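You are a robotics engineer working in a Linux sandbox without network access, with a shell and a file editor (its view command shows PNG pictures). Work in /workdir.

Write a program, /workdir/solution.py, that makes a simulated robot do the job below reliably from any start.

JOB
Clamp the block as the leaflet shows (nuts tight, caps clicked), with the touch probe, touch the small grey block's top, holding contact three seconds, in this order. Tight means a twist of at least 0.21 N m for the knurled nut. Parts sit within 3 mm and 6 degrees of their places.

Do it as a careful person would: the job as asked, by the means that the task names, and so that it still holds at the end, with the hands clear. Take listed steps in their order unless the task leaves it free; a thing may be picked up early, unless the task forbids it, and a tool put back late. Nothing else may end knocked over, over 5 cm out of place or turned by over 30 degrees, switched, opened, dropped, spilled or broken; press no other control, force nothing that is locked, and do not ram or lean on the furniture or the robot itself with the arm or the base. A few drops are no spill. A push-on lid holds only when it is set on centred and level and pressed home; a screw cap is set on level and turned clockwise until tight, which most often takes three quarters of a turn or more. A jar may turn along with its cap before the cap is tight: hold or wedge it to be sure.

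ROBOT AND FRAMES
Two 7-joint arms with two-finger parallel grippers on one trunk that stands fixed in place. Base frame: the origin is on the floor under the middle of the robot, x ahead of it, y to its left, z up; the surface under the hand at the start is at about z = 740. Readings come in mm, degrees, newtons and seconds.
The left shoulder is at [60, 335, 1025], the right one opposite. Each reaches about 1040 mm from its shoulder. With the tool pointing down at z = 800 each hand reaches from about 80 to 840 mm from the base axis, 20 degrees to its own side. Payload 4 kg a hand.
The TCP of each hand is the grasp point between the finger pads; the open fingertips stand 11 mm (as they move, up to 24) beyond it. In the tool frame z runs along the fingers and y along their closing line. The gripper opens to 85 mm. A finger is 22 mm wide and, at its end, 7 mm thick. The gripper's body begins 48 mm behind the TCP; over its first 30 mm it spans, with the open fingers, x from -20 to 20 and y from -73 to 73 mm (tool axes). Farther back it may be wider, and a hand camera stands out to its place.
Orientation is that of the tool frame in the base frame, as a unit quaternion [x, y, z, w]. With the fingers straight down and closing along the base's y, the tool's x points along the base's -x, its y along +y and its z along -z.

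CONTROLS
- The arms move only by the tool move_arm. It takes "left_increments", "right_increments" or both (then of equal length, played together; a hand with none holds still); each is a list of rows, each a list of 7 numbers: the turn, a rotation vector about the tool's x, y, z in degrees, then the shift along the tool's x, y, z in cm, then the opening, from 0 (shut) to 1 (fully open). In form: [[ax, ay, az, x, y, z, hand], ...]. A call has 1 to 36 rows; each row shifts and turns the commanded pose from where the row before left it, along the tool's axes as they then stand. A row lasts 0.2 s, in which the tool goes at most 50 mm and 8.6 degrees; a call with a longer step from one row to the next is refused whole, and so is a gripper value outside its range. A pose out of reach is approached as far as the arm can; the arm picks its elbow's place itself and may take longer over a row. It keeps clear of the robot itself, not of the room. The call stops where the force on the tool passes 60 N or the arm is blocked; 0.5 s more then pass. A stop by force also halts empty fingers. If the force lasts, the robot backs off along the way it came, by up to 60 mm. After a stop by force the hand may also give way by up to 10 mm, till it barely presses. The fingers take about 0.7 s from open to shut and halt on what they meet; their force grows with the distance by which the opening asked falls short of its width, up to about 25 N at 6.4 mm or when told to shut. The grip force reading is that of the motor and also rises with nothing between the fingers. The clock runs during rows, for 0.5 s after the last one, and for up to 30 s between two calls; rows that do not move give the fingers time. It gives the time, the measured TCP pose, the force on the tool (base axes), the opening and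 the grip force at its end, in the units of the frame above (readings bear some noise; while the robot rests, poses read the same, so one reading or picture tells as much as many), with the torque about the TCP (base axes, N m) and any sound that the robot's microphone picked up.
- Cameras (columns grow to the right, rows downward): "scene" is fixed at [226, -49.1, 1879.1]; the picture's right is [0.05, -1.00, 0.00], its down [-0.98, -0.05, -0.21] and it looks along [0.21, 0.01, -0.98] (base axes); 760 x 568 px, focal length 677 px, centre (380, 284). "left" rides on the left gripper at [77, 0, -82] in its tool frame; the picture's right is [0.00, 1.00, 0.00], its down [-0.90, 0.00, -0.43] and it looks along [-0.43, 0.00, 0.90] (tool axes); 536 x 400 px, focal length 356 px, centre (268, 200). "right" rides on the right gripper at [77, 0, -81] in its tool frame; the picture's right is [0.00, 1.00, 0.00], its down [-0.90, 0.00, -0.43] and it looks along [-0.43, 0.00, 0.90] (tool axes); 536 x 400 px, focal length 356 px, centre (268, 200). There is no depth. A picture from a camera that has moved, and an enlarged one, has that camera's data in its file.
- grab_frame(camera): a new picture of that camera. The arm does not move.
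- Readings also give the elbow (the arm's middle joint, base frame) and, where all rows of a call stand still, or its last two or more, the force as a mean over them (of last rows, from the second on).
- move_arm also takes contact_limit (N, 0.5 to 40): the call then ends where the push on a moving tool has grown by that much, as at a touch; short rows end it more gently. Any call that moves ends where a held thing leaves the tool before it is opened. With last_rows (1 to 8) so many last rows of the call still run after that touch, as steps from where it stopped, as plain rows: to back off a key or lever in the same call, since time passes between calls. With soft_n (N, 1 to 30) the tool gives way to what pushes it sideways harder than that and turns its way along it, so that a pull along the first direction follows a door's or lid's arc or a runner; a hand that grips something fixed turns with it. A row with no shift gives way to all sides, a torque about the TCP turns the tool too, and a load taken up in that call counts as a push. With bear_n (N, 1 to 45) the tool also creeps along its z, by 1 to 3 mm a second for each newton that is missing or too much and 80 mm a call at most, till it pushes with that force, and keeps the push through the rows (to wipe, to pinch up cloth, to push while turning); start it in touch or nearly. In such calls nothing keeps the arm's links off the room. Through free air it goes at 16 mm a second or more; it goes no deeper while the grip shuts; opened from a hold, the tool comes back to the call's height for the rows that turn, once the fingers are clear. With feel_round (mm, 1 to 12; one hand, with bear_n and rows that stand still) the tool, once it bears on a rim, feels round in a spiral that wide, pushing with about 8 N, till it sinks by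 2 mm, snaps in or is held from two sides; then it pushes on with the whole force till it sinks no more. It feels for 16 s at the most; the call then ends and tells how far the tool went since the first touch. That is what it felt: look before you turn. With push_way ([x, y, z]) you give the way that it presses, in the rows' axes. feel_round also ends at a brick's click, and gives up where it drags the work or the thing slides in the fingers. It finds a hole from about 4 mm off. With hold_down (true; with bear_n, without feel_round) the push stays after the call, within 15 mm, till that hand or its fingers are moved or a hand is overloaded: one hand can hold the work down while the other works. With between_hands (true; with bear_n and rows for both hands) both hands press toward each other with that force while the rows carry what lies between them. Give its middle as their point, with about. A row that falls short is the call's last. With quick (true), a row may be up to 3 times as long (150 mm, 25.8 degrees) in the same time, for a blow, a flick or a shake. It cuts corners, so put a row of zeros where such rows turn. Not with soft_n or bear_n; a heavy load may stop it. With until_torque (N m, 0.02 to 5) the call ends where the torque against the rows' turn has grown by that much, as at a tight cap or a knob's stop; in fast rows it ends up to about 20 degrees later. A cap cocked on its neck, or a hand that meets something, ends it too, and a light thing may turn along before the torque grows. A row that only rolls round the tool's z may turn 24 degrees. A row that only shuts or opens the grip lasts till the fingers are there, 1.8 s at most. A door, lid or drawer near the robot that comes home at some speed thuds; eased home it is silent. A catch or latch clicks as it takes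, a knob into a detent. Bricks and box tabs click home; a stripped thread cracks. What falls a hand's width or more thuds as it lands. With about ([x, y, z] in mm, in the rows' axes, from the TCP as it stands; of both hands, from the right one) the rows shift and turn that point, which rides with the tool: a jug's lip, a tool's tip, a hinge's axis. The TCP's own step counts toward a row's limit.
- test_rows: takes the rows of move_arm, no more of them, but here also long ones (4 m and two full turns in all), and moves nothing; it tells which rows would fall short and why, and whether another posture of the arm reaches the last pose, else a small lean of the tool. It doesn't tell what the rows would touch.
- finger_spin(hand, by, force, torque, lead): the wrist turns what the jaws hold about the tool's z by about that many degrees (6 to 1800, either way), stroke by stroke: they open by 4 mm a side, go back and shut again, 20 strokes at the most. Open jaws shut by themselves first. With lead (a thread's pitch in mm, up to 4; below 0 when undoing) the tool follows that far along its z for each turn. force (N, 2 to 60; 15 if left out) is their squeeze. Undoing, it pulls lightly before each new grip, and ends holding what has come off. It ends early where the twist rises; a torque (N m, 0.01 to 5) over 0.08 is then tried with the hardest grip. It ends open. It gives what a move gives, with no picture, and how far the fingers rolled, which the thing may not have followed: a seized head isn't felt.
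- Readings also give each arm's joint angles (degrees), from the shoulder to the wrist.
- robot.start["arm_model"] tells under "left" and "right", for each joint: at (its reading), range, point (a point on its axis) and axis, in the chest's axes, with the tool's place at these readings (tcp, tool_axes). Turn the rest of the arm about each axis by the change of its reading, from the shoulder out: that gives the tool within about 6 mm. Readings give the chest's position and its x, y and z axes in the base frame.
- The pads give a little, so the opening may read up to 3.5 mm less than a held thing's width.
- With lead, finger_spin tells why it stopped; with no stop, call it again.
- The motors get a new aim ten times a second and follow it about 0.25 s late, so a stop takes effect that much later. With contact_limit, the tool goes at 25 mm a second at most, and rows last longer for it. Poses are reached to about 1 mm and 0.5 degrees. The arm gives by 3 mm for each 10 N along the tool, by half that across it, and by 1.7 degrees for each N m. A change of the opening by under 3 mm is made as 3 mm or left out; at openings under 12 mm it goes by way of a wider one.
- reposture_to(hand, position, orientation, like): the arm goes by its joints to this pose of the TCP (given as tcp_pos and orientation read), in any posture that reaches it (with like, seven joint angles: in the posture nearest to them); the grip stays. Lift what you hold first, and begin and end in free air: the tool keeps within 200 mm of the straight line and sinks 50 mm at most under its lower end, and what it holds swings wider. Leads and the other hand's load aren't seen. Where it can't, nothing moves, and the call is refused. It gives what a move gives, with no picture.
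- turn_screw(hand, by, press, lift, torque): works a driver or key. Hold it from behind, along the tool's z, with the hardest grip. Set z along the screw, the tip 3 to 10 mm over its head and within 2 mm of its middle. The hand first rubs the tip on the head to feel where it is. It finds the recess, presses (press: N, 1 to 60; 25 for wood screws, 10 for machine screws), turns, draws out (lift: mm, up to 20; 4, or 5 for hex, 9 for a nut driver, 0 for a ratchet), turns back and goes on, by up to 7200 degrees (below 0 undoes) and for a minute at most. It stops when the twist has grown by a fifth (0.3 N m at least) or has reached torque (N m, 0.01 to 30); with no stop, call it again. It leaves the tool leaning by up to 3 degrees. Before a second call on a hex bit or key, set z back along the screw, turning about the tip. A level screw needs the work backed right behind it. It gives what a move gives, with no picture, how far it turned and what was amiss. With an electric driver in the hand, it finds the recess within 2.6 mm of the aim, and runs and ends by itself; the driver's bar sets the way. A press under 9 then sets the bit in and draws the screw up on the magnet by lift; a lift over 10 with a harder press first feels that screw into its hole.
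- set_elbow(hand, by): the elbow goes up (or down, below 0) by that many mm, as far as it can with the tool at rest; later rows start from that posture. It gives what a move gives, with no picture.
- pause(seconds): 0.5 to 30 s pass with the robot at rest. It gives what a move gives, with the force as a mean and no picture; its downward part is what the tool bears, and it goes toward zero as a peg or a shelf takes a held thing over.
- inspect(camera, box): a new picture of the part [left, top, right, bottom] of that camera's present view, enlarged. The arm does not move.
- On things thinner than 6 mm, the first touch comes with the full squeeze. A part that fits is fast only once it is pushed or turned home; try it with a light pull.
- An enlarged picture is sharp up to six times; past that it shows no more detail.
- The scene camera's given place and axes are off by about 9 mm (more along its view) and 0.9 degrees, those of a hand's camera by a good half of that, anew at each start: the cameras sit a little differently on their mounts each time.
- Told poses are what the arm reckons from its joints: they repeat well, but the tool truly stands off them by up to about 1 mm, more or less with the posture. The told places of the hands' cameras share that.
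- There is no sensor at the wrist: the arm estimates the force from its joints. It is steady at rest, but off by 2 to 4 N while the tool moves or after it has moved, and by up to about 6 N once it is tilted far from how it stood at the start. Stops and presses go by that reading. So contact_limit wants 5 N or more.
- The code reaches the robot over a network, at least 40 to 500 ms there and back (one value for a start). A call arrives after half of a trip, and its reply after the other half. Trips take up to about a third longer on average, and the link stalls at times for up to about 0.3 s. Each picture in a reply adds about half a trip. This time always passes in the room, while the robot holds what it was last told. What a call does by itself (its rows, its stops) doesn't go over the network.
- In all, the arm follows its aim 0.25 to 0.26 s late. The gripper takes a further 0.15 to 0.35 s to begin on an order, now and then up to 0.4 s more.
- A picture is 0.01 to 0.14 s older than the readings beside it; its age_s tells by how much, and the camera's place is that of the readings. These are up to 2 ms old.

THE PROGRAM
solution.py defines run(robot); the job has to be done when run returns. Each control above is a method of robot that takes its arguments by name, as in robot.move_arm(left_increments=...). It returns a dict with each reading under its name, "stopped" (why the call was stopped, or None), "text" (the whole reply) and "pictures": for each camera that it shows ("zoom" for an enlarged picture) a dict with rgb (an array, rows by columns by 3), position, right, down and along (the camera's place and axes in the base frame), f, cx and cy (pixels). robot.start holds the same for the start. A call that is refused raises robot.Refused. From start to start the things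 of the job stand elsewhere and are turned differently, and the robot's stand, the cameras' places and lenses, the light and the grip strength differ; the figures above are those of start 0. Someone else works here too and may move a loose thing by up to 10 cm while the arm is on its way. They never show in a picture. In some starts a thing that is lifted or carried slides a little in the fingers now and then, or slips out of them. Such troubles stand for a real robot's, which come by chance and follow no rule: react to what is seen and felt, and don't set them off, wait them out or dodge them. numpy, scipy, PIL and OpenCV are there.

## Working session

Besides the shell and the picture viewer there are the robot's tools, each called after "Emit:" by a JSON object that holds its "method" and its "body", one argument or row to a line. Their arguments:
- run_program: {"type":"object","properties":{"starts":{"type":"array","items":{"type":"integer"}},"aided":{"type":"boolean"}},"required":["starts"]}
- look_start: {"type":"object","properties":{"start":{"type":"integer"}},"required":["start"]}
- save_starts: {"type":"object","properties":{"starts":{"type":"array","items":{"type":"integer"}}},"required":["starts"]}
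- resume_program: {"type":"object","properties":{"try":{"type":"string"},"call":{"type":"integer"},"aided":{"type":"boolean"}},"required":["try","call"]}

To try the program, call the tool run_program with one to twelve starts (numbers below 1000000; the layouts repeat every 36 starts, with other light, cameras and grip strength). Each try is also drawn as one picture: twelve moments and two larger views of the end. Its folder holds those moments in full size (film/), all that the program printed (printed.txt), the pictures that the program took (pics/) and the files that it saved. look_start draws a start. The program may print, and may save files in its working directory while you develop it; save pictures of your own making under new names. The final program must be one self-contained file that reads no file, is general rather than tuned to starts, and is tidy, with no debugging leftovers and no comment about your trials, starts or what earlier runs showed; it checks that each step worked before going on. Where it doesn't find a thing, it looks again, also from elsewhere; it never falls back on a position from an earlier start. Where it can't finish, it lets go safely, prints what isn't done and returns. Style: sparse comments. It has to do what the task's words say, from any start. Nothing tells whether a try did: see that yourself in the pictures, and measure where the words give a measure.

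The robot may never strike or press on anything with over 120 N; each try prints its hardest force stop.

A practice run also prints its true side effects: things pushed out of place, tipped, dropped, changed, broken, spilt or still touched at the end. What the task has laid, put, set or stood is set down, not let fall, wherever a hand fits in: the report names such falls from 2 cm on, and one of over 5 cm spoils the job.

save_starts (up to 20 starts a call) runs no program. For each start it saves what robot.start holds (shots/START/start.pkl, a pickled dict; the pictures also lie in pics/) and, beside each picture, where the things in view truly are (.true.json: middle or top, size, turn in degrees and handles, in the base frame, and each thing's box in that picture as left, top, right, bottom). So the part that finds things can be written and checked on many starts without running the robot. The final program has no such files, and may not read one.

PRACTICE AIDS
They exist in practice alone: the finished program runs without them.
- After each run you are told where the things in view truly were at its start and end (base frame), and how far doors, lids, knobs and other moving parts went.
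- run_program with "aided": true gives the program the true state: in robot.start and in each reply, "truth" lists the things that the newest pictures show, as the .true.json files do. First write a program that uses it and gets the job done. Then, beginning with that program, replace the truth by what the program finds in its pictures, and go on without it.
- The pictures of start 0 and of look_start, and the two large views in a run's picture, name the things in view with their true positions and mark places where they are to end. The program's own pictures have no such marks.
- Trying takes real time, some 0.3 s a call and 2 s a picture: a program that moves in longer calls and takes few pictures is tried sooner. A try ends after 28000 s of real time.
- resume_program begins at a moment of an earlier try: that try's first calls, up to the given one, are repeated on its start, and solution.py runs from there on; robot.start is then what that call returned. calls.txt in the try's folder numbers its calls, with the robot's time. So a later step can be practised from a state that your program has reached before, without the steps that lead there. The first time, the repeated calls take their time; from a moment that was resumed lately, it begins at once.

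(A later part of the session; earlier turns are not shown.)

```bash
cd /workdir; ls; wc -l src/*.py; ./lg 015_start2 | tail -70
```

```text
__pycache__
bak
base.py
build.py
data.py
dev.py
final.py
lg
pics
rig.py
runs
shots
sol.py
solution.py
src
start0
t1.py
t10.py
t11.py
t12.py
t13.py
t14.py
t15.py
t16.py
t17.py
t18.py
t2.py
t3.py
t4.py
t5.py
t6.py
t7.py
t8.py
t9.py
tile.py
v
  102 src/a_geom.py
  176 src/b_shapes.py
  188 src/c_view.py
   52 src/c_zrelief.py
  110 src/d_plate.py
  211 src/e_fit.py
   36 src/g_hand.py
  176 src/h_arm.py
  234 src/i_bench.py
  188 src/j_plan.py
  201 src/k_scout.py
  163 src/l_hands.py
  129 src/m_job.py
 1966 total
438 1028 nut [n061]
443 1032 confirm <nut [644.5, 9.5, 794.1] t0 h-101 m0.71> [-0.13 -0.65 0.31] [n062]
443 1032 == checkpoint 443 
443 1032 hop 12.9 left grip 0 c0.5 <cap [496.5, 255.0, 748.1] t0 h-75 m0.69> (c0.2 yaw-14 tilt0 open27 rise0.0) -> <cap [644.7, 150.2, 809.8] t0 h0 m1.00> (c2.2 yaw-14 tilt0 open23 rise0.0) 
445 1035 sight <cap [496.3, 254.7, 748.1] t0 h-55 m0.58> [-0.16 -0.33 0. ] [n063]
447 1039 down None [0.31 0.45 -0.37] [-0.3 -0.3 2.2] 
448 1040 shut 15.8 16 [0.31 0.25 0.03] [-0.2 -0.1 2.4] 
453 1046 load 0.13 0.13 [-0.48 0.46 -0.03] [-0. -0.11 -0. ] 15.8 [n064]
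453 1046 MISHAP spatter cap: not as it should be in the hand 
456 1049 load 0.18 0.18 [-0.23 0.36 0.12] [-0. -0.16 0. ] 15.8 [n065]
458 1055 set down None [0.58 0.06 0.09] [0. 0.8 1.2] 
467 1067 examine [474.68 40.1 748.05] <cap [475.3, 39.9, 748.1] t0 h-47 m0.71> [35, 35, 36] [n066]
467 1067 hop 12.9 left grip 0 c0.5 <cap [475.3, 39.9, 748.1] t0 h-47 m0.71> (c0.2 yaw-30 tilt0 open27 rise0.0) -> <cap [644.7, 150.2, 809.8] t0 h0 m1.00> (c2.2 yaw-14 tilt0 open23 rise0.0) 
469 1070 sight <cap [475.1, 39.7, 748.1] t0 h-52 m0.59> [-0.13 -0.23 -0. ] [n067]
471 1074 down None [0.91 0.75 -0.69] [-0.6 0.8 0.2] 
472 1075 shut 15.5 16 [0.11 -0.05 -0.19] [-1.2 0.6 -0.1] 
477 1080 load 0.16 0.16 [-0.77 0.46 -0.1 ] [-0. -0.11 -0. ] 15.5 [n068]
477 1080 MISHAP spatter cap: not as it should be in the hand 
480 1084 load 0.19 0.19 [-0.62 0.01 -0.08] [-0.01 -0.11 0. ] 15.5 [n069]
482 1090 set down None [0.96 0.21 -0.26] [-1. 0.5 1.5] 
491 1102 examine [474.68 40.1 748.02] <cap [475.3, 39.8, 748.1] t0 h-44 m0.71> [35, 35, 36] [n070]
491 1102 hop 12.9 left grip 0 c0.5 <cap [475.3, 39.8, 748.1] t0 h-44 m0.71> (c0.2 yaw-30 tilt0 open27 rise0.0) -> <cap [644.7, 150.2, 809.8] t0 h0 m1.00> (c2.2 yaw-14 tilt0 open23 rise0.0) 
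493 1105 sight <cap [475.4, 39.8, 748.1] t0 h-42 m0.62> [0.11 -0. -0. ] [n071]
495 1108 down None [0.53 -0.09 -0.12] [-0.4 -1.2 3. ] 
496 1110 shut 15.8 16 [0.43 -0.09 -0.22] [-0.5 -1. 3. ] 
501 1115 load 0.15 0.15 [-0.06 0.42 0.06] [-0. -0.13 0. ] 15.8 [n072]
501 1115 MISHAP spatter cap: not as it should be in the hand 
504 1118 load 0.2 0.2 [-0. 0.28 0.05] [-0. -0.1 -0. ] 15.8 [n073]
506 1122 set down None [0.42 0.04 0.04] [-0.6 0. 3.1] 
509 1126 hop 12.9 left grip 0 c0.5 <cap [603.2, 265.5, 766.1] t0 h-96 m0.72> (c0.2 yaw0 tilt0 open27 rise0.0) -> <cap [644.7, 150.2, 809.8] t0 h0 m1.00> (c2.2 yaw-14 tilt0 open23 rise0.0) 
511 1129 sight <cap [602.5, 264.7, 766.1] t0 h-77 m0.56> [-0.69 -0.87 0. ] [n074]
513 1132 down None [0.11 -0.32 -0.11] [-2. 1.3 2. ] 
514 1133 shut 15.8 16 [0.11 -0.32 -0.21] [-1.9 1.3 2. ] 
519 1139 load 0.16 0.15 [-0.01 0.31 -0.02] [-0.01 -0.1 -0. ] 15.8 [n075]
519 1139 MISHAP spatter cap: not as it should be in the hand 
522 1142 load 0.21 0.21 [0.1 0.38 0.03] [-0.01 -0.09 -0. ] 15.8 [n076]
524 1146 set down None [-0.17 0.07 -0.15] [-1.9 0.3 1.7] 
527 1150 hop 12.9 left grip 0 c0.5 <cap [474.7, 40.1, 748.0] t0 h-127 m1.00> (c0.2 yaw-30 tilt0 open27 rise0.0) -> <cap [644.7, 150.2, 809.8] t0 h0 m1.00> (c2.2 yaw-14 tilt0 open23 rise0.0) 
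529 1152 sight <cap [475.2, 39.5, 748.0] t0 h-127 m0.61> [0.49 -0.61 -0. ] [n077]
531 1156 down None [-0.14 0.18 0.23] [-0.9 0.2 1.4] 
532 1157 shut 15.5 16 [-0.04 0.08 0.23] [-0.8 0.2 1.6] 
537 1162 load 0.17 0.17 [-0.44 0.37 -0.04] [-0. -0.11 -0. ] 15.5 [n078]
537 1162 MISHAP spatter cap: not as it should be in the hand 
540 1166 load 0.22 0.22 [-0.33 0.45 -0.07] [-0. -0.05 -0. ] 15.5 [n079]
542 1170 set down None [0.07 -0.39 0.38] [-1.6 -0.2 2.8] 
545 1174 hop 12.9 left grip 0 c0.5 <cap [389.7, -79.9, 748.0] t0 h116 m1.00> (c0.2 yaw-59 tilt0 open27 rise0.0) -> <cap [644.7, 150.2, 809.8] t0 h0 m1.00> (c2.2 yaw-14 tilt0 open23 rise0.0) 
547 1176 sight <cap [390.3, -80.4, 748.0] t0 h116 m0.63> [0.63 -0.52 -0. ] [n080]
549 1179 down None [0.03 0.09 -0.28] [-0.9 1.5 2.3] 
550 1180 shut 15.8 16 [0.53 -0.61 -0.18] [-1.1 1.4 2.1] 
555 1186 load 0.13 0.13 [-0.36 0.51 0. ] [-0. -0.14 0. ] 15.5 [n081]
555 1186 MISHAP spatter cap: not as it should be in the hand 
558 1190 load 0.18 0.19 [-0.1 0.46 0.05] [-0.01 -0.11 -0. ] 15.5 [n082]
560 1196 set down None [0.02 -0.5 -0.08] [-1.3 0.4 1.7] 
569 1207 examine [474.68 40.1 748.02] <cap [474.5, 39.4, 748.1] t0 h-41 m0.71> [35, 35, 36] [n083]
569 1207 hop 12.9 left grip 0 c0.5 <cap [474.5, 39.4, 748.1] t0 h-41 m0.71> (c0.2 yaw-30 tilt0 open27 rise0.0) -> <cap [644.7, 150.2, 809.8] t0 h0 m1.00> (c2.2 yaw-14 tilt0 open23 rise0.0) 
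571 1211 sight <cap [474.1, 39.1, 748.1] t0 h-47 m0.63> [-0.39 -0.25 0. ] [n084]
573 1215 down None [-0.44 0.23 -0.25] [-0.6 -1. 1.4] 
574 1216 shut 15.8 16 [-0.04 -0.67 0.05] [-0.4 -0.5 1.3] 
579 1222 load 0.16 0.16 [-0.06 0.39 0.04] [-0. -0.09 -0. ] 15.8 [n085]
579 1222 MISHAP spatter cap: not as it should be in the hand 
582 1225 load 0.21 0.2 [0.01 0.29 -0.03] [-0. -0.03 0. ] 15.8 [n086]
584 1228 set down None [0.24 0.17 1.05] [-0.3 0.7 3.1] 
587 1232 hop 12.9 left grip 0 c0.5 <cap [474.7, 40.1, 748.0] t0 h-127 m1.00> (c0.2 yaw-30 tilt0 open27 rise0.0) -> <cap [644.7, 150.2, 809.8] t0 h0 m1.00> (c2.2 yaw-14 tilt0 open23 rise0.0) 
589 1234 sight <cap [475.1, 40.2, 748.0] t0 h-127 m0.63> [0.37 0.07 -0. ] [n087]
591 1237 down None [0.16 0.02 0.1 ] [-0.9 0. 3.4] 
592 1239 shut 15.5 16 [0.16 0.02 0.1 ] [-1. -0.1 3.3] 
597 1244 load 0.14 0.15 [-0.17 0.42 0.02] [0. -0.1 0. ] 15.5 [n088]
597 1244 MISHAP spatter cap: not as it should be in the hand 
 raise Mishap(f"{seat.shape.name}: not as it should be in the hand")
sol.Mishap: spatter cap: not as it should be in the hand
```

```bash
cd /workdir; cat src/l_hands.py src/m_job.py
```

```text
# ---------------------------------------------------------------- handling parts

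class Handler(Scout):
    """Takes parts up and sets them down."""

    def doubt(self, arm, part, reason):
        """Backs away from a part that is not as it seemed and looks at it anew."""
        self.rise(arm)
        self.examine(FAMILY[part.shape], part.middle, part)
        raise Mishap(f"{part.shape.name}: {reason}")

    def sight(self, arm, part):
        """The part as the hand's camera sees it from above."""
        view = arm.look(part.middle, part.shape.radius + 12)
        self.bench.mark_furniture(view)
        others = self.bench.around(part.middle, 60, [part])
        seen = refine(part, [view], others, slack=(5, 5, 0, 0, 0, 5 if part.shape.turns or part.tilt > 10 else 0))
        judge(seen, [Witness(view, part.shape, seen.middle, 2)], others)
        note("sight", seen, seen.middle - part.middle, show=([view], [seen], part.middle, part.shape.radius + 10))  #dev
        if seen.match < 0.25 or np.linalg.norm(seen.middle - part.middle) > 4:
            self.doubt(arm, part, "not where it was")
        return seen

    def pick(self, hop):
        arm, part = hop.arm, hop.start
        self.travel(arm, hop.pick.tool, hop.pick.opening)
        seen = self.sight(arm, part)
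        ideal = seen.pose @ inverse(part.pose) @ hop.pick.tool
        tool = shifted(ideal, hop.pick.rise * Z)
        over = max(seen.corners[:, 2].max() - apply(tool, finger_points(hop.grip.width))[:, 2].min(), 0)
        self.go(arm, shifted(tool, (over + 6) * Z), step=25, rest=1)
        stopped = arm.glide(tool, step=4, contact_limit=9)
        note("down", stopped, arm.now[:3, 3] - tool[:3, 3], arm.force)  #dev
        if stopped and arm.now[2, 3] > tool[2, 3] + 1.5:
            self.doubt(arm, part, "the fingers met something")
        arm.glide(gap=0)
        note("shut", arm.gap, hop.grip.width, arm.now[:3, 3] - tool[:3, 3], arm.force)  #dev
        if abs(arm.gap - hop.grip.width + 1) > 3:
            arm.glide(gap=hop.pick.opening)
            self.doubt(arm, part, "the fingers did not close on it")
        self.bench.parts.remove(part)
        arm.load = Thing(part.shape, shifted(inverse(hop.grip.tool), apply(inverse(arm.now), ideal[:3, 3]) * (1, 0, 1)))
        self.go(arm, shifted(arm.aim, 20 * Z), step=6)

    def check_load(self, arm):
        """Measures how the part sits between the pads, where it may have slid."""
        shape, axes = arm.load.shape, arm.now[:3, :3]
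        held = Thing(shape, arm.now @ arm.load.pose)
        if arm.gap < 5:
            raise Mishap(f"{shape.name}: no longer in the hand")
        view = arm.look(held.middle, shape.radius + 14)
        witness = Witness(view, shape, held.middle, 25)
        seen = judge(refine(held, [view], slack=(1.5, 0.4, 0.7, 0.3, 1.0, 0.3), axes=axes), [witness])
        rough = Witness(view, shape, held.middle, 25, 1.5)
        slides = np.arange(2, 24, 1.0)[:, None] * -Z
        guesses = [pose(held.middle + slide, turn(axes[:, 1], lean)) @ shifted(held.pose, -held.middle)
                   for slide in [0 * Z, *slides] for lean in ((0, -8, 8, -16, 16) if shape.turns else (0,))]
        slid = Thing(shape, max(guesses, key=lambda where: rough.verdict(where, ())[0]))
        slid = judge(refine(slid, [view], slack=(1.0, 0.4, 4, 0.3, 3.0, 0.3), axes=axes), [witness])
        best = slid if slid.score > seen.score + 0.15 * abs(seen.score) else seen
        load = Thing(shape, inverse(arm.now) @ best.pose)
        note("load", round(seen.match, 2), round(slid.match, 2), load.middle - arm.load.middle, to_rotvec(load.pose[:3, :3] @ arm.load.pose[:3, :3].T), arm.gap, show=([view], [best], held.middle, held.shape.radius + 12))  #dev
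        if best.match > 0.2:
            arm.load = load
        return best.match > 0.2

    def let_go(self, arm, opening):
        arm.glide(gap=opening)
        arm.load = None
        self.go(arm, shifted(arm.aim, 15 * Z), step=6)
        self.rise(arm)

    def set_down(self, hop):
        """Puts the load on the bench, and enters it among the parts as it then lies."""
        arm, goal = hop.arm, hop.place.tool @ inverse(hop.grip.tool)
        self.travel(arm, hop.place.tool)
        known = self.check_load(arm)
        tool = goal @ inverse(arm.load.pose)
        floor = shifted(hop.place.tool, hop.place.rise * Z)
        tool = shifted(tool, max(floor[2, 3] - tool[2, 3], -0.8) * Z)
        self.go(arm, shifted(tool, (10 if known else 30) * Z), step=25, rest=1)
        stopped = arm.glide(tool, step=1.5, contact_limit=6)
        note("set down", stopped, arm.now[:3, 3] - tool[:3, 3], arm.force)  #dev
        self.let_go(arm, hop.place.opening)
        self.bench.parts.append(hop.end)
        if not known or hop.end.tilt > 10 or hop.place.rise > 2:
            return self.examine(FAMILY[hop.end.shape], hop.end.middle, hop.end)
        return hop.end

    def drop_off(self, arm):
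        """Sets down what the hand still holds, at a free place, as it is held."""
        held = Thing(arm.load.shape, arm.now @ arm.load.pose)
        spots = self.bench.free_spots(held)
        things = [resting(held.shape, spot, turn(Z, yaw) @ held.pose[:3, :3]) for spot in spots for yaw in range(0, 360, 30)]
        tools = [thing.pose @ inverse(arm.load.pose) for thing in things]
        relief = self.bench.relief(np.r_[spots[0], BENCH_Z], 500, 4.0).widened(6)
        rises = np.maximum(1 - relief.above(placed(np.array(tools), hand_points(arm, arm.gap + 10))), 0)
        best = np.argmin(arm.chain.strain(tools) + rises)
        grip = Grip(np.zeros(3), 0, arm.gap)
        grip.tool = inverse(arm.load.pose)
        self.set_down(Hop(0, arm, grip, None, None, things[best], Hold(0, tools[best], arm.gap + 10, rises[best])))

    def recover(self):
        """After a mishap: an empty hand in free air."""
        arm = self.busy
        if arm and arm.load:
            arm.glide()
            if arm.gap > 5:
                self.rise(arm)
                self.drop_off(arm)
            else:
                arm.load, self.stale = None, True
        if arm:
            self.rise(arm)

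    def move(self, hop):
        note("hop", hop)  #dev
        self.pick(hop)
        return self.set_down(hop)

    def covers(self, part):
        """The loose parts that lie over a part."""
        grid = Grid(part.middle[:2] - 80, part.middle[:2] + 80, 1.0)
        return [other for other in self.bench.around(part.middle, part.shape.radius, [part]) if other in self.bench.parts
                and other.middle[2] > part.middle[2] and Relief([other], grid).widened(-1.5).under(part) < -3]

    def put_aside(self, part):
        """One move toward having a part on a free place of the bench."""
        for cover in self.covers(part):
            return self.put_aside(cover)
        start = Stance(part, self.bench, self.arms, [part])
        hops = [best_hop(start, rest) for rest in rests(self.bench, self.arms, part)]
        hop = min(hops, key=lambda hop: hop.cost + 5 * (hop.arm is not None and hop.end.tilt > 10), default=NO_HOP)
        if hop is NO_HOP:
            return self.make_way([part])
        self.move(hop)

    def make_way(self, parts):
        """Moves what keeps the hand from one of the parts."""
        for part in parts:
            for cover in self.covers(part):
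                return self.put_aside(cover)
        for part in parts:
            near = [other for other in self.bench.around(part.middle, 50, [part]) if other in self.bench.parts]
            for other in sorted(near, key=lambda other: other.distance(part.middle)):
                start = Stance(other, self.bench, self.arms, [other])
                if not self.covers(other) and any(best_hop(start, rest).arm for rest in rests(self.bench, self.arms, other)):
                    return self.put_aside(other)
        self.examine(FAMILY[parts[0].shape], parts[0].middle, parts[0])
        raise Mishap(f"{parts[0].shape.name}: no grip fits")

    def next_hop(self, shape, stance):
        """The first hop that brings a part of this shape toward stance(part); None if the way had to be cleared first."""
        if self.stale or not any(part.shape is shape for part in self.bench.parts):
            self.search()
        parts = [part for part in self.bench.parts if part.shape is shape]
        if not parts:
            raise Mishap(f"{shape.name}: not found")
        hops = [plan(self.bench, self.arms, part, stance(part)) for part in parts if not self.covers(part)]
        hop = min(hops, key=lambda hop: hop.cost + 2 * (hop.arm is not self.busy), default=NO_HOP)
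        return self.make_way(parts) if hop is NO_HOP else hop


# ---------------------------------------------------------------- the job

THREAD_PITCH = 1.25
NUT_TORQUE = 0.3


class Seat(Thing):
    """Where a part goes; it has lead mm to travel after it meets the hole, the stud or the pins."""

    def __init__(self, shape, plate, place, lead, yaw=0):
        super().__init__(shape, plate @ pose(place, turn(Z, yaw)))
        self.lead = lead


def steps(plate):
    """The leaflet's steps, each with its seats."""
    def on_studs(shape, z):
        return [Seat(shape, plate, (0, 2 * PITCH * way, z), STUD_HEIGHT - z, -90 * way) for way in (1, -1)]
    base = COPPER.height + 6
    washer = base + STRAP.height
    return [[Seat(PIN, plate, (x, y, -STEM_LENGTH), STEM_LENGTH) for x in (PITCH, -PITCH) for y in (PITCH, -PITCH)],
            on_studs(BUSH, 0),
            [Seat(COPPER, plate, (0, 0, 0), PIN.height - STEM_LENGTH, 90)],
            [Seat(BLOCK, plate, (0, 0, COPPER.height), PIN.height - STEM_LENGTH - COPPER.height, 90)],
            [Seat(POST, plate, (0, 3 * PITCH * way, -STEM_LENGTH), STEM_LENGTH) for way in (1, -1)],
            on_studs(STRAP, base), on_studs(WASHER, washer), on_studs(NUT, washer + WASHER.height),
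            on_studs(CAP, washer + WASHER.height + NUT.height)]


class Fitter(Handler):
    """Builds the fixture."""

    def in_the_way(self, seat):
        """Loose parts on the plate that must go before this seat is filled; pins and bushes may wait for their turn."""
        found = []
        for part in self.bench.parts:
            corners = apply(inverse(self.bench.plate), part.corners)
            on_plate = np.any((np.abs(corners[:, :2]) < (88, 123)).all(1))
            waits = part.shape in (PIN, BUSH) and np.linalg.norm((part.middle - seat.middle)[:2]) > 14 + part.shape.radius
            if on_plate and not waits:
                found.append(part)
        return found

    def align(self, hop):
        """Brings the load over its seat; gives the tool pose that would seat it."""
        arm, seat = hop.arm, hop.end
        goal = hop.place.tool @ inverse(hop.grip.tool)
        self.go(arm, shifted(goal @ inverse(arm.load.pose), (seat.lead + 20) * Z), step=25, rest=1)
        if not self.check_load(arm):
            raise Mishap(f"{seat.shape.name}: not as it should be in the hand")
        view = arm.look()
        strike([view], self.bench.around(seat.middle, 200, self.bench.furniture[:1]) + [Thing(seat.shape, arm.now @ arm.load.pose)])
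        error = plate_error(view, self.bench.plate)
        note("plate error", error, arm.missed, arm.reply[arm.side + "_joint angles"])  #dev
        return shifted(goal, 0 if error is None else error) @ inverse(arm.load.pose)

    def feed(self, arm, tool, lead, rise):
        """Lowers the load past the mouth of its seat; tells how far above tool it got."""
        self.go(arm, shifted(tool, (lead + 5) * Z), step=6, rest=1)
        note("over", arm.now[:3, 3] - tool[:3, 3], arm.force)  #dev
        stages = ((lead - 4, 1.4, 7), (rise + 3, 3, 9), (rise or -1.5, 1, 7))
        for height, step, limit in stages:
            stopped = arm.glide(shifted(tool, height * Z), step=step, contact_limit=limit)
            note("feed", stopped, arm.now[:3, 3] - tool[:3, 3], arm.force)  #dev
            if stopped:
                break
        return arm.now[2, 3] - tool[2, 3]

    def confirm(self, arm, seat):
        view = arm.look(seat.middle, seat.shape.radius + 12)
        others = self.bench.around(seat.middle, 60)
        seen = refine(seat, [view], others, slack=(0.6, 0.6, 3, 0, 0, 3))
        judge(seen, [Witness(view, seat.shape, seen.middle, 2)], others)
        note("confirm", seen, seen.middle - seat.middle, show=([view], [seen], seat.middle, seat.shape.radius + 10))  #dev

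    def tighten(self, arm, seat, tool):
        for _ in range(10):
            reply = arm.call("finger_spin", by=1800, lead=THREAD_PITCH, torque=NUT_TORQUE)
            note("spin", arm.now[:3, 3] - tool[:3, 3], arm.gap, arm.force, arm.torque, reply["stopped"], reply["text"].splitlines()[16:], arm.reply[arm.side + "_joint angles"])  #dev
            view = arm.look(seat.middle + 15 * Z, 40)
            note("nut", show=([view], [Thing(NUT, arm.now @ arm.load.pose)], seat.middle + 15 * Z, 35))  #dev
            if reply["stopped"] or arm.now[2, 3] < tool[2, 3] - 2:
                break

    def fit(self, seat):
        """One move toward filling a seat; True once it is filled."""
        shape = seat.shape
        if self.stale:
            self.search()
        for part in self.in_the_way(seat):
            return self.put_aside(part)
        drop = 8.0 if shape in (PIN, POST) else 1.0
        hop = self.next_hop(shape, lambda part: Stance(seat, self.bench, self.arms, [part], drop, shape in (BUSH, WASHER, NUT, CAP)))
        if not hop or hop.end is not seat:
            return hop and self.move(hop) and False
        note("hop", hop)  #dev
        arm = hop.arm
        self.pick(hop)
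        self.travel(arm, hop.place.tool)
        tool = self.align(hop)
        short = self.feed(arm, tool, seat.lead, max(hop.place.tool[2, 3] + hop.place.rise - tool[2, 3], 0) * (hop.place.rise > 0))
        if shape is NUT:
            self.tighten(arm, seat, tool)
        if shape is CAP:
            for limit in (8, 8, 8):
                stopped = arm.glide(shifted(tool, -8 * Z), step=1, contact_limit=limit)
                note("press", stopped, arm.now[:3, 3] - tool[:3, 3], arm.force, arm.gap)  #dev
        self.let_go(arm, hop.place.opening)
        self.confirm(arm, seat)
        self.bench.built.append(seat)
        return True

    def persist(self, action, *arguments):
        """Repeats an action until it says that it is done."""
        mishaps = 0
        for _ in range(24):
            try:
                if mishaps:
                    self.recover()
                if action(*arguments):
                    return
            except Mishap as mishap:
                note("MISHAP", mishap)  #dev
                mishaps += 1
                if mishaps > 7:
                    raise
        raise Mishap("no headway")
```

```bash
cd /workdir; cat src/a_geom.py src/b_shapes.py src/c_view.py src/c_zrelief.py
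```

```text
"""Builds the clamping fixture from its leaflet, then touches the block with the probe.

Lengths are in mm and angles in degrees. A pose is a 4 x 4 matrix in the base frame.
"""
import itertools
from collections import namedtuple
from functools import cached_property, lru_cache

import cv2
import numpy as np
from scipy import ndimage
from scipy.optimize import least_squares
from scipy.spatial import ConvexHull
from scipy.spatial.transform import Rotation

X, Y, Z = np.eye(3)
SIDES = ("left", "right")


def unit(v):
    return v / max(np.linalg.norm(v), 1e-12)


def turn(axis, degrees):
    x, y, z = unit(np.asarray(axis, float))
    k = np.array([[0, -z, y], [z, 0, -x], [-y, x, 0]])
    a = np.radians(degrees)
    return np.eye(3) + np.sin(a) * k + (1 - np.cos(a)) * k @ k


def from_rotvec(degrees):
    return turn(degrees, np.linalg.norm(degrees))


def to_rotvec(rot):
    v = np.array([rot[2, 1] - rot[1, 2], rot[0, 2] - rot[2, 0], rot[1, 0] - rot[0, 1]]) / 2
    cos = (np.trace(rot) - 1) / 2
    if cos < -0.9:
        return Rotation.from_matrix(rot).as_rotvec(degrees=True)
    return unit(v) * np.degrees(np.arctan2(np.linalg.norm(v), cos))


def angle(a, b):
    return np.degrees(np.arccos(np.clip(unit(a) @ unit(b), -1, 1)))


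def swing(a, b):
    """The shortest rotation that takes direction a to direction b."""
    axis = np.cross(a, b)
    if np.linalg.norm(axis) < 1e-9:
        axis = np.cross(a, X if abs(unit(a)[0]) < 0.9 else Y)
    return turn(axis, angle(a, b))


def pose(position=(0, 0, 0), rot=np.eye(3)):
    m = np.eye(4)
    m[:3, :3], m[:3, 3] = rot, position
    return m


def inverse(m):
    return pose(-m[:3, :3].T @ m[:3, 3], m[:3, :3].T)


def apply(m, points):
    return np.asarray(points, float) @ m[:3, :3].T + m[:3, 3]


def shifted(m, by):
    return pose(m[:3, 3] + by, m[:3, :3])


def nudge(six):
    return pose(six[:3], from_rotvec(np.asarray(six[3:6])))


def blend(a, b, share):
    rot = from_rotvec(share * to_rotvec(b[:3, :3] @ a[:3, :3].T)) @ a[:3, :3]
    return pose(a[:3, 3] + share * (b[:3, 3] - a[:3, 3]), rot)


def apart(a, b):
    return np.linalg.norm(a[:3, 3] - b[:3, 3]), np.linalg.norm(to_rotvec(a[:3, :3] @ b[:3, :3].T))


def heading(v):
    return np.degrees(np.arctan2(v[1], v[0]))


def wrap(degrees, period=360):
    return (degrees + period / 2) % period - period / 2


def circle(count):
    a = np.arange(count) * 2 * np.pi / count
    return np.c_[np.cos(a), np.sin(a), np.zeros(count)]


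def downward(yaw):
    """Fingers straight down; yaw is the heading of the side that carries the camera."""
    return turn(Z, yaw) @ np.diag([1.0, -1.0, -1.0])



# ---------------------------------------------------------------- shapes

class Piece:
    """A convex solid of one colour."""

    def __init__(self, colour, corners):
        self.colour, self.corners = colour, corners
        self.hull = ConvexHull(corners)
        self.planes = np.unique(self.hull.equations.round(5), axis=0)

    def edge_samples(self, spacing):
        """Rows of point, direction, the normals on both sides and length."""
        rows = []
        for i, neighbours in enumerate(self.hull.neighbors):
            for k, j in enumerate(neighbours):
                one, other = self.hull.equations[[i, j], :3]
                if j > i and one @ other < 0.9999:
                    a, b = self.corners[np.delete(self.hull.simplices[i], k)]
                    length = np.linalg.norm(b - a)
                    count = max(1, round(length / spacing))
                    rows += [np.r_[a + (b - a) * (n + 0.5) / count, (b - a) / length, one, other, length / count]
                             for n in range(count)]
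        return np.array(rows)

    def face_samples(self, spacing):
        """Rows of point and normal, spread evenly over the surface."""
        a, b, c = self.corners[self.hull.simplices].transpose(1, 0, 2)
        total = np.cumsum(np.linalg.norm(np.cross(b - a, c - a), axis=1) / 2)
        face = np.searchsorted(total, np.arange(spacing ** 2 / 2, total[-1], spacing ** 2))
        shares = np.arange(1, len(face) + 1)[:, None] * [0.7549, 0.5698] % 1
        shares = np.where(shares.sum(1, keepdims=True) > 1, 1 - shares, shares)
        points = a[face] + shares[:, :1] * (b - a)[face] + shares[:, 1:] * (c - a)[face]
        return np.c_[points, self.hull.equations[face, :3]]

    def blocks(self, points, eye):
        """Which of the lines from points to eye pass through the piece."""
        outside = points @ self.planes[:, :3].T + self.planes[:, 3] + 0.02
        rate = (eye - points) @ self.planes[:, :3].T + 1e-9
        share = -outside / rate
        return np.where(rate < 0, share, 0).max(1) < np.where(rate > 0, share, 1).min(1)


def lathe(colour, *profile, at=(0, 0, 0), sides=24):
    """A round piece from pairs of height and radius."""
    return Piece(colour, np.concatenate([circle(sides) * radius + Z * z + at for z, radius in profile]))


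def box(colour, x, y, z):
    return Piece(colour, np.array(list(itertools.product(x, y, z)), float))


def prism(colour, section, y):
    """A piece whose section in x and z is drawn out along y."""
    return Piece(colour, np.array([(x, side, z) for x, z in section for side in y], float))


def mouth(z, radius, at=(0, 0, 0)):
    """The opening of a bore, as a film on the face at height z."""
    return lathe(None, (z - 0.06, radius), (z + 0.06, radius), at=at, sides=16)


class Shape:
    """A kind of thing, as it stands when it is assembled; turns is its symmetry about z (0 if round)."""

    def __init__(self, name, pieces, turns=0, spacing=3.0):
        self.name, self.pieces, self.turns, self.spacing = name, pieces, turns, spacing
        self.solids = [piece for piece in pieces if piece.colour]
        self.corners = np.concatenate([piece.corners for piece in self.solids])
        self.middle = (self.corners.min(0) + self.corners.max(0)) / 2
        self.radius = np.linalg.norm(self.corners - self.middle, axis=1).max()
        self.height = self.corners[:, 2].max()
        self.colours = list(dict.fromkeys(piece.colour for piece in self.solids))

    @cached_property
    def edges(self):
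        return np.concatenate([piece.edge_samples(self.spacing) for piece in self.pieces])

    @cached_property
    def faces(self):
        rows = [piece.face_samples(1.3 * self.spacing) for piece in self.solids]
        return np.concatenate([np.c_[r, np.full(len(r), self.colours.index(piece.colour))]
                               for r, piece in zip(rows, self.solids)])

    def distance(self, points):
        """About how far points are outside the shape; below 0 inside."""
        return np.min([(points @ piece.planes[:, :3].T + piece.planes[:, 3]).max(1) for piece in self.solids], 0)

    def blocks(self, points, eye):
        return np.any([piece.blocks(points, eye) for piece in self.pieces], 0)

    def seen_from(self, eye):
        """The edge samples that an eye sees, each with a weight, and the face samples."""
        sight = eye - self.edges[:, :3]
        one, other = self.edges[:, 6:9], self.edges[:, 9:12]
        fronts = (np.sum(sight * one, 1) > 0).astype(int) + (np.sum(sight * other, 1) > 0)
        bend = 1 - np.sum(one * other, 1)
        edges = np.c_[self.edges, np.where(fronts == 1, 1, np.minimum(bend, 0.8))]
        edges = edges[((fronts == 1) | ((fronts == 2) & (bend > 0.2))) & (edges[:, 12] > 0.3)]
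        faces = self.faces[np.sum((eye - self.faces[:, :3]) * self.faces[:, 3:6], 1) > 0]
        if len(self.pieces) > 1:
            clear = ~self.blocks(np.r_[edges[:, :3], faces[:, :3]], eye)
            edges, faces = edges[clear[:len(edges)]], faces[clear[len(edges):]]
        return edges, faces

    @lru_cache(maxsize=20000)
    def seen_along(self, direction):
        """As seen_from, for a rounded direction."""
        return self.seen_from(self.middle + 400 * unit(np.array(direction) + [0.01, 0.02, 0.03]))


class Thing:
    """A shape at a pose; match (up to 1) and score tell how well the pictures bear it out."""

    def __init__(self, shape, where):
        self.shape, self.pose, self.match, self.score, self.examined = shape, where, 1.0, 0.0, False

    @cached_property
    def middle(self):
        return apply(self.pose, self.shape.middle)

    @property
    def corners(self):
        return apply(self.pose, self.shape.corners)

    @property
    def tilt(self):
        return angle(self.pose[:3, 2], Z)

    def distance(self, point):
        return self.shape.distance(apply(inverse(self.pose), point)[None])[0]

    def blocks(self, points, eye):
        back = inverse(self.pose)
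        return self.shape.blocks(apply(back, points), apply(back, eye))


BENCH_Z = 740.0
PLATE_THICKNESS = 18.0
PITCH = 35.0
HOLE_RADIUS = 5.3
HOLES = np.array([(i * PITCH, j * PITCH, 0) for i in range(-2, 3) for j in range(-3, 4) if (i, abs(j)) != (0, 2)])
STUD_HEIGHT = 58.0
STEM_LENGTH = 15.0
RACK_HOLES = [(-73, y, 0) for y in (-69, -23, 23, 69)] + [(-27, y, 0) for y in (-69, -23)]
RACK_PEGS = [(21, y, 0) for y in (-69, -23, 23, 69)] + [(-27, y, 0) for y in (23, 69)]

PLATE = Shape("fixture plate", [box("steel", (-90, 90), (-125, 125), (-PLATE_THICKNESS, 0)),
                                box("steel", (-12, 12), (-147, 147), (-PLATE_THICKNESS, -10))], 2, 12)
HOLE = Shape("hole", [lathe("black", (-0.1, HOLE_RADIUS), (0, HOLE_RADIUS), sides=12)])
STUD = Shape("stud", [lathe("steel", (0, 4), (STUD_HEIGHT - 0.9, 4), (STUD_HEIGHT, 3.1), sides=16)], 0, 4)
RACK = Shape("parts rack", [box("grey", (-88, 88), (-86, 86), (0, 18))]
             + [mouth(18, HOLE_RADIUS, at) for at in RACK_HOLES], 1, 12)
PEG = Shape("peg", [lathe("steel", (0, 3.5), (16, 3.5), sides=8)])
BOSS = Shape("boss", [lathe("steel", (0, 7.5), (7, 7.5), sides=12)])
RAILS = Shape("rail rack", [box("grey", (-72, 72), (-64, 64), (0, 4))]
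              + [box("grey", (-68, 68), (y - 3.5, y + 3.5), (4, 12)) for y in (-20, 20)], 2, 10)
HOLDER = Shape("probe holder", [lathe("grey", (0, 30), (6.5, 30)), lathe("grey", (6.5, 19), (54, 19)), mouth(54, 14)], 0, 7)

PIN = Shape("locating pin", [lathe("black", (0, 4), (1.1, 5), (STEM_LENGTH, 5)),
                             lathe("black", (STEM_LENGTH, 8), (35, 8), (41, 6))])
POST = Shape("heel post", [lathe("red", (0, 3.7), (1.3, 5), (STEM_LENGTH, 5)),
                           lathe("red", (STEM_LENGTH, 9), (15.5, 9.5), (26.2, 9.5), (26.7, 9))])
BUSH = Shape("brass bush", [lathe("brass", (0, 8.3), (0.5, 8.8), (10.9, 8.8), (11.4, 8.3)), mouth(0, 5), mouth(11.4, 5)])
WASHER = Shape("washer", [lathe("steel", (0, 10.9), (0.4, 11.3), (3.6, 11.3), (4, 10.9)), mouth(0, 5), mouth(4, 5)])
NUT = Shape("knurled nut", [lathe("black", (0, 8.7), (6, 8.7)), lathe("black", (6, 15.2), (15.4, 15.2), (16, 14.6)),
                            mouth(0, 5.1), mouth(16, 5.1)], 0, 4)
CAP = Shape("spatter cap", [lathe("yellow", (0, 8), (13, 8), (16, 5)), mouth(0, 6)])
STRAP = Shape("strap clamp", [prism("blue", [(-46, 0), (-46, 11.8), (14, 11.8), (32, 3.8), (32, 0)], (-11, 11)),
                              mouth(0, 4.9), mouth(11.8, 4.9)], 1, 5)
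COPPER = Shape("copper plate", [box("copper", (-60, 60), (-26, 26), (0, 6))], 2, 7)
BLOCK = Shape("grey block", [box("grey", (-60, 60), (-25.8, 25.8), (0, 6)), box("grey", (-20, 20), (-10, 10), (6, 40)),
                             box("grey", (-13.4, 13.4), (-7.3, 7.3), (40, 54)), box("grey", (-20, 20), (-10, 10), (54, 62))], 2, 7)
PROBE = Shape("touch probe", [lathe("copper", (0, 1.8), (24.5, 12), (30, 12)), lathe("black", (30, 12.7), (98, 12.7)),
                              box("yellow", (-12.6, 12.6), (-16.6, 16.6), (98, 122.4))], 2, 6)


# ---------------------------------------------------------------- pictures

HUES = {"red": (6, 18, 0.3), "copper": (44, 16, 0.22), "gold": (77, 15, 0.25), "blue": (232, 35, 0.2)}


def ramp(values, low, high):
    return np.clip((values - low) / (high - low), 0, 1)


def mat_tone(rgb):
    """The logarithm of the green mat's colour in a picture, which sets white balance and exposure."""
    tone = np.log(cv2.blur(np.asarray(rgb, np.float32), (7, 7)) + 4).reshape(-1, 3)
    green = tone[:, 1] - (tone[:, 0] + tone[:, 2]) / 2
    likely = tone[(green > 0.06) & (green < 0.2) & (tone[:, 0] - tone[:, 1] < -0.02) & (tone[:, 1] > 4)]
    return np.median(likely if len(likely) else tone, 0)


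class View:
    """A picture with its camera; fix (on the mount) and shift (in the room) correct the told camera.

    free is 0 where the picture shows the hand or a thing that is already known, and plain is 1 where it shows
    the furniture.
    """

    def __init__(self, picture, fix=np.eye(4), shift=np.zeros(3), mat=None):
        self.rgb = np.ascontiguousarray(picture["rgb"], np.uint8)
        axes = np.array([picture["right"], picture["down"], picture["along"]], float).T
        u, _, vt = np.linalg.svd(axes)
        self.told = pose(picture["position"], u @ vt)
        self.f = float(picture["f"])
        self.centre = np.array([picture["cx"], picture["cy"]], float) - 0.5
        self.size = np.array(self.rgb.shape[1::-1])
        self.free = np.ones(self.rgb.shape[:2], np.float32)
        self.plain = np.zeros(self.rgb.shape[:2], np.float32)
        self.softness = 0.7 if self.f < 500 else 1.0
        self.mat = mat
        self.correct(fix, shift)

    def correct(self, fix, shift=np.zeros(3)):
        self.pose = shifted(self.told @ fix, shift)
        self.eye = self.pose[:3, 3]

    def resampled(self, factor, corner, size):
        move = np.array([[factor, 0, -corner[0]], [0, factor, -corner[1]]])
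        rgb = self.rgb if factor > 0.8 else cv2.GaussianBlur(self.rgb, (0, 0), 0.4 / factor)
        right, down, along = self.pose[:3, :3].T
        cx, cy = self.centre * factor - corner + 0.5
        part = View(dict(rgb=cv2.warpAffine(rgb, move, size, borderMode=cv2.BORDER_REPLICATE), position=self.eye,
                         right=right, down=down, along=along, f=self.f * factor, cx=cx, cy=cy), mat=self.mat)
        part.free, part.plain = (cv2.warpAffine(mask, move, size) for mask in (self.free, self.plain))
        part.softness = max(0.7, self.softness * factor)
        return part

    def halved(self):
        return self.resampled(0.5, np.zeros(2), self.size // 2)

    def around(self, point, radius, scale=np.inf):
        """The part of the picture round a point, with at most scale pixels to the mm."""
        factor = min(1.0, scale / self.scale(point))
        half = 1.25 * radius * self.scale(point) * factor + 5
        low = np.floor(np.clip(self.project(point) * factor - half, -4, self.size * factor - 4))
        high = np.ceil(np.clip(self.project(point) * factor + half, low + 8, self.size * factor + 4))
        return self.resampled(factor, low, (high - low).astype(int))

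    def project(self, points):
        local = (np.asarray(points, float) - self.eye) @ self.pose[:3, :3]
        return self.centre + self.f * local[..., :2] / np.maximum(local[..., 2:], 1.0)

    def ray(self, pixels):
        flat = (np.asarray(pixels, float) - self.centre) / self.f
        return np.concatenate([flat, np.ones_like(flat[..., :1])], -1) @ self.pose[:3, :3].T

    def at_height(self, pixels, z):
        rays = self.ray(pixels)
        return self.eye + rays * (z - self.eye[2]) / rays[..., 2:]

    def scale(self, points):
        return self.f / np.maximum((points - self.eye) @ self.pose[:3, 2], 1.0)

    def sample(self, pixels, image):
        grid = np.asarray(pixels, np.float32)
        if grid.size == 0:
            return np.zeros(grid.shape[:-1] + image.shape[2:], np.float32)
        values = cv2.remap(image, grid if grid.ndim == 3 else grid.reshape(1, -1, 2), None, cv2.INTER_LINEAR)
        return values.reshape(grid.shape[:-1] + image.shape[2:])

    def shows(self, pixels):
        return self.sample(pixels, self.free) > 0.99

    def level(self, image, grid, z):
        """An image laid out on a grid at height z."""
        axes = np.c_[Y * grid.step, X * grid.step, np.r_[grid.low, z] - self.eye]
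        lens = np.array([[self.f, 0, self.centre[0]], [0, self.f, self.centre[1]], [0, 0, 1]])
        return cv2.warpPerspective(image, lens @ self.pose[:3, :3].T @ axes, grid.shape[::-1],
                                   flags=cv2.INTER_LINEAR | cv2.WARP_INVERSE_MAP)

    def outline(self, things, grow=0):
        """A mask of the things' silhouettes."""
        mask = np.zeros(self.free.shape, np.uint8)
        for thing in things:
            for piece in thing.shape.solids:
                corners = apply(thing.pose, piece.corners)
                if self.scale(corners).min() < self.f / 5:
                    pixels = np.clip(self.project(corners), -3000, 3000)
                    cv2.fillConvexPoly(mask, cv2.convexHull(np.round(pixels * 8).astype(np.int32)), 1, shift=3)
        return cv2.dilate(mask, disc(grow).astype(np.uint8)) > 0

    @cached_property
    def light(self):
        return cv2.transform(self.rgb.astype(np.float32), np.full((1, 3), 1 / 3))

    @cached_property
    def contrast(self):
        """Lightness and two hues, weighted so that a step in any of them counts alike."""
        mix = np.array([[1 / 3, 1 / 3, 1 / 3], [1, -1, 0], [0, -1, 1]], np.float32)
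        return cv2.transform(cv2.GaussianBlur(cv2.log(self.rgb + np.float32(25)), (0, 0), 0.6), mix)

    def edge_ways(self, blur):
        """Cosine and sine of twice each pixel's edge direction, near 0 where there is no edge."""
        dx, dy = (cv2.Sobel(self.contrast, -1, *order, scale=1 / 8) for order in ((1, 0), (0, 1)))
        xx, yy, xy = (cv2.GaussianBlur(cv2.transform(a * b, np.ones((1, 3))), (0, 0), blur)
                      for a, b in ((dx, dx), (dy, dy), (dx, dy)))
        return np.array([xx - yy, 2 * xy]) / (xx + yy + 0.05 ** 2)

    @cached_property
    def tones(self):
        """Lightness against the mat; redness, yellowness and vividness against neutral grey; hue; greenness."""
        logs = cv2.split(cv2.log(cv2.GaussianBlur(self.rgb + np.float32(4), (0, 0), 0.7)))
        r, g, b = (channel - float(mat) for channel, mat in zip(logs, self.mat))
        red, yellow = r - g - 0.11, g - b + 0.10
        vivid, hue = cv2.cartToPolar(red, yellow, angleInDegrees=True)
        return (r + g + b) / 3, red, yellow, vivid, hue, ramp(yellow - red, 0.05, 0.15) * ramp(red, 0.0, -0.05)

    def likeness(self, colour):
        """How well each pixel fits a named colour, from 0 to 1."""
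        light, red, yellow, vivid, hue, green = self.tones
        if colour in HUES:
            middle, width, least = HUES[colour]
            return ramp(np.abs(wrap(hue - middle)), 1.3 * width, 0.6 * width) * ramp(vivid, 0.7 * least, 1.2 * least)
        if colour in ("brass", "yellow"):
            pure = ramp(vivid + 0.55 * light, 0.68, 0.92)
            return self.likeness("gold") * (0.35 + 0.65 * (pure if colour == "yellow" else 1 - pure))
        pale = ramp(vivid, 0.3, 0.2)
        if colour == "black":
            return ramp(vivid, 0.45, 0.3) * np.maximum(ramp(light, -0.75, -1.15), (1 - green) * ramp(light, -0.1, -0.3))
        if colour == "grey":
            return pale * np.maximum((1 - green) * ramp(light, 0.45, 0.25), ramp(light, -0.6, -0.9))
        if colour == "steel":
            return pale * (1 - green) * ramp(light, -0.45, 0.1)
        if colour == "paper":
            return pale * ramp(yellow, 0.02, 0.06) * ramp(red, -0.04, 0.0) * ramp(light, -0.1, 0.05)
        wood = ramp(np.abs(hue - 56), 16, 10) * ramp(vivid, 0.25, 0.35) * ramp(light, 0.4, 0.2)
        return np.maximum(green * ramp(vivid, 0.35, 0.25) * ramp(light, -1.0, -0.7), wood)

    def evidence(self, colour):
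        """From 1 where a thing of this colour shows to -1 where none can be."""
        return (self.likeness(colour) * (2 - self.plain * (colour in ("black", "grey"))) - 1) * self.free


def strike(views, things, grow=1):
    for view in views:
        view.free[view.outline(things, grow)] = 0


def disc(radius):
    n = int(np.ceil(radius))
    y, x = np.mgrid[-n:n + 1, -n:n + 1]
    return (np.hypot(x, y) <= radius).astype(np.float32)


class Grid:
    """A level raster over the bench; rows run along x and columns along y."""

    def __init__(self, low, high, step):
        self.low, self.step = np.array(low, float), step
        self.shape = tuple(np.ceil((np.array(high) - self.low) / step).astype(int))

    def points(self, z):
        cells = np.stack(np.indices(self.shape), -1)
        return np.concatenate([self.low + cells * self.step, np.full(self.shape + (1,), z)], -1)

    def cell(self, xy):
        return (np.asarray(xy)[..., :2] - self.low) / self.step

    def place(self, cell):
        return self.low + np.asarray(cell) * self.step


class Relief:
    """The height of the highest thing over each cell of a grid."""

    def __init__(self, things, grid):
        self.grid, self.heights = grid, np.full(grid.shape, BENCH_Z, np.float32)
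        for thing in things:
            for piece in thing.shape.solids:
                self.add(piece, thing.pose)

    def add(self, piece, where):
        corners = apply(where, piece.corners)
        cells = self.grid.cell(corners)
        low = np.maximum(np.floor(cells.min(0)).astype(int), 0)
        high = np.minimum(np.ceil(cells.max(0)).astype(int) + 1, self.grid.shape)
        if np.any(high <= low):
            return
        inside = np.zeros(high - low, np.uint8)
        cv2.fillConvexPoly(inside, cv2.convexHull(np.round((cells - low)[:, ::-1] * 16).astype(np.int32)), 1, shift=4)
        x, y = (self.grid.low[k] + np.arange(low[k], high[k]) * self.grid.step for k in (0, 1))
        top = np.full(inside.shape, corners[:, 2].max())
        for a, b, c, d in piece.planes @ inverse(where):
            if c > 0.15:
                top = np.minimum(top, (-d - a * x[:, None] - b * y) / c)
        patch = self.heights[low[0]:high[0], low[1]:high[1]]
        np.maximum(patch, top, out=patch, where=inside > 0)

    def drill(self, holes):
        for hole in holes:
            column, row = np.round(self.grid.cell(hole[:3, 3])[::-1] * 16).astype(int)
            cv2.circle(self.heights, (column, row), int(16 * HOLE_RADIUS / self.grid.step), BENCH_Z, -1, shift=4)
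        return self

    def widened(self, by):
        """The relief with everything on it wider by so many mm; below 0, narrower."""
        other = Relief([], self.grid)
        other.heights = (cv2.dilate if by > 0 else cv2.erode)(self.heights, disc(abs(by) / self.grid.step + 0.3).astype(np.uint8))
        return other

    def at(self, points):
        rows, columns = (np.clip(((points[..., k] - self.grid.low[k]) / self.grid.step + 0.5).astype(int), 0, self.grid.shape[k] - 1)
                         for k in (0, 1))
        return self.heights[rows, columns]

    def above(self, points):
        """How far the lowest of the points is above the relief."""
        return (points[..., 2] - self.at(points)).min(-1)

    def under(self, thing):
        """How far a thing would have to sink to rest on the relief."""
        return self.above(apply(thing.pose, thing.shape.edges[:, :3]))
```

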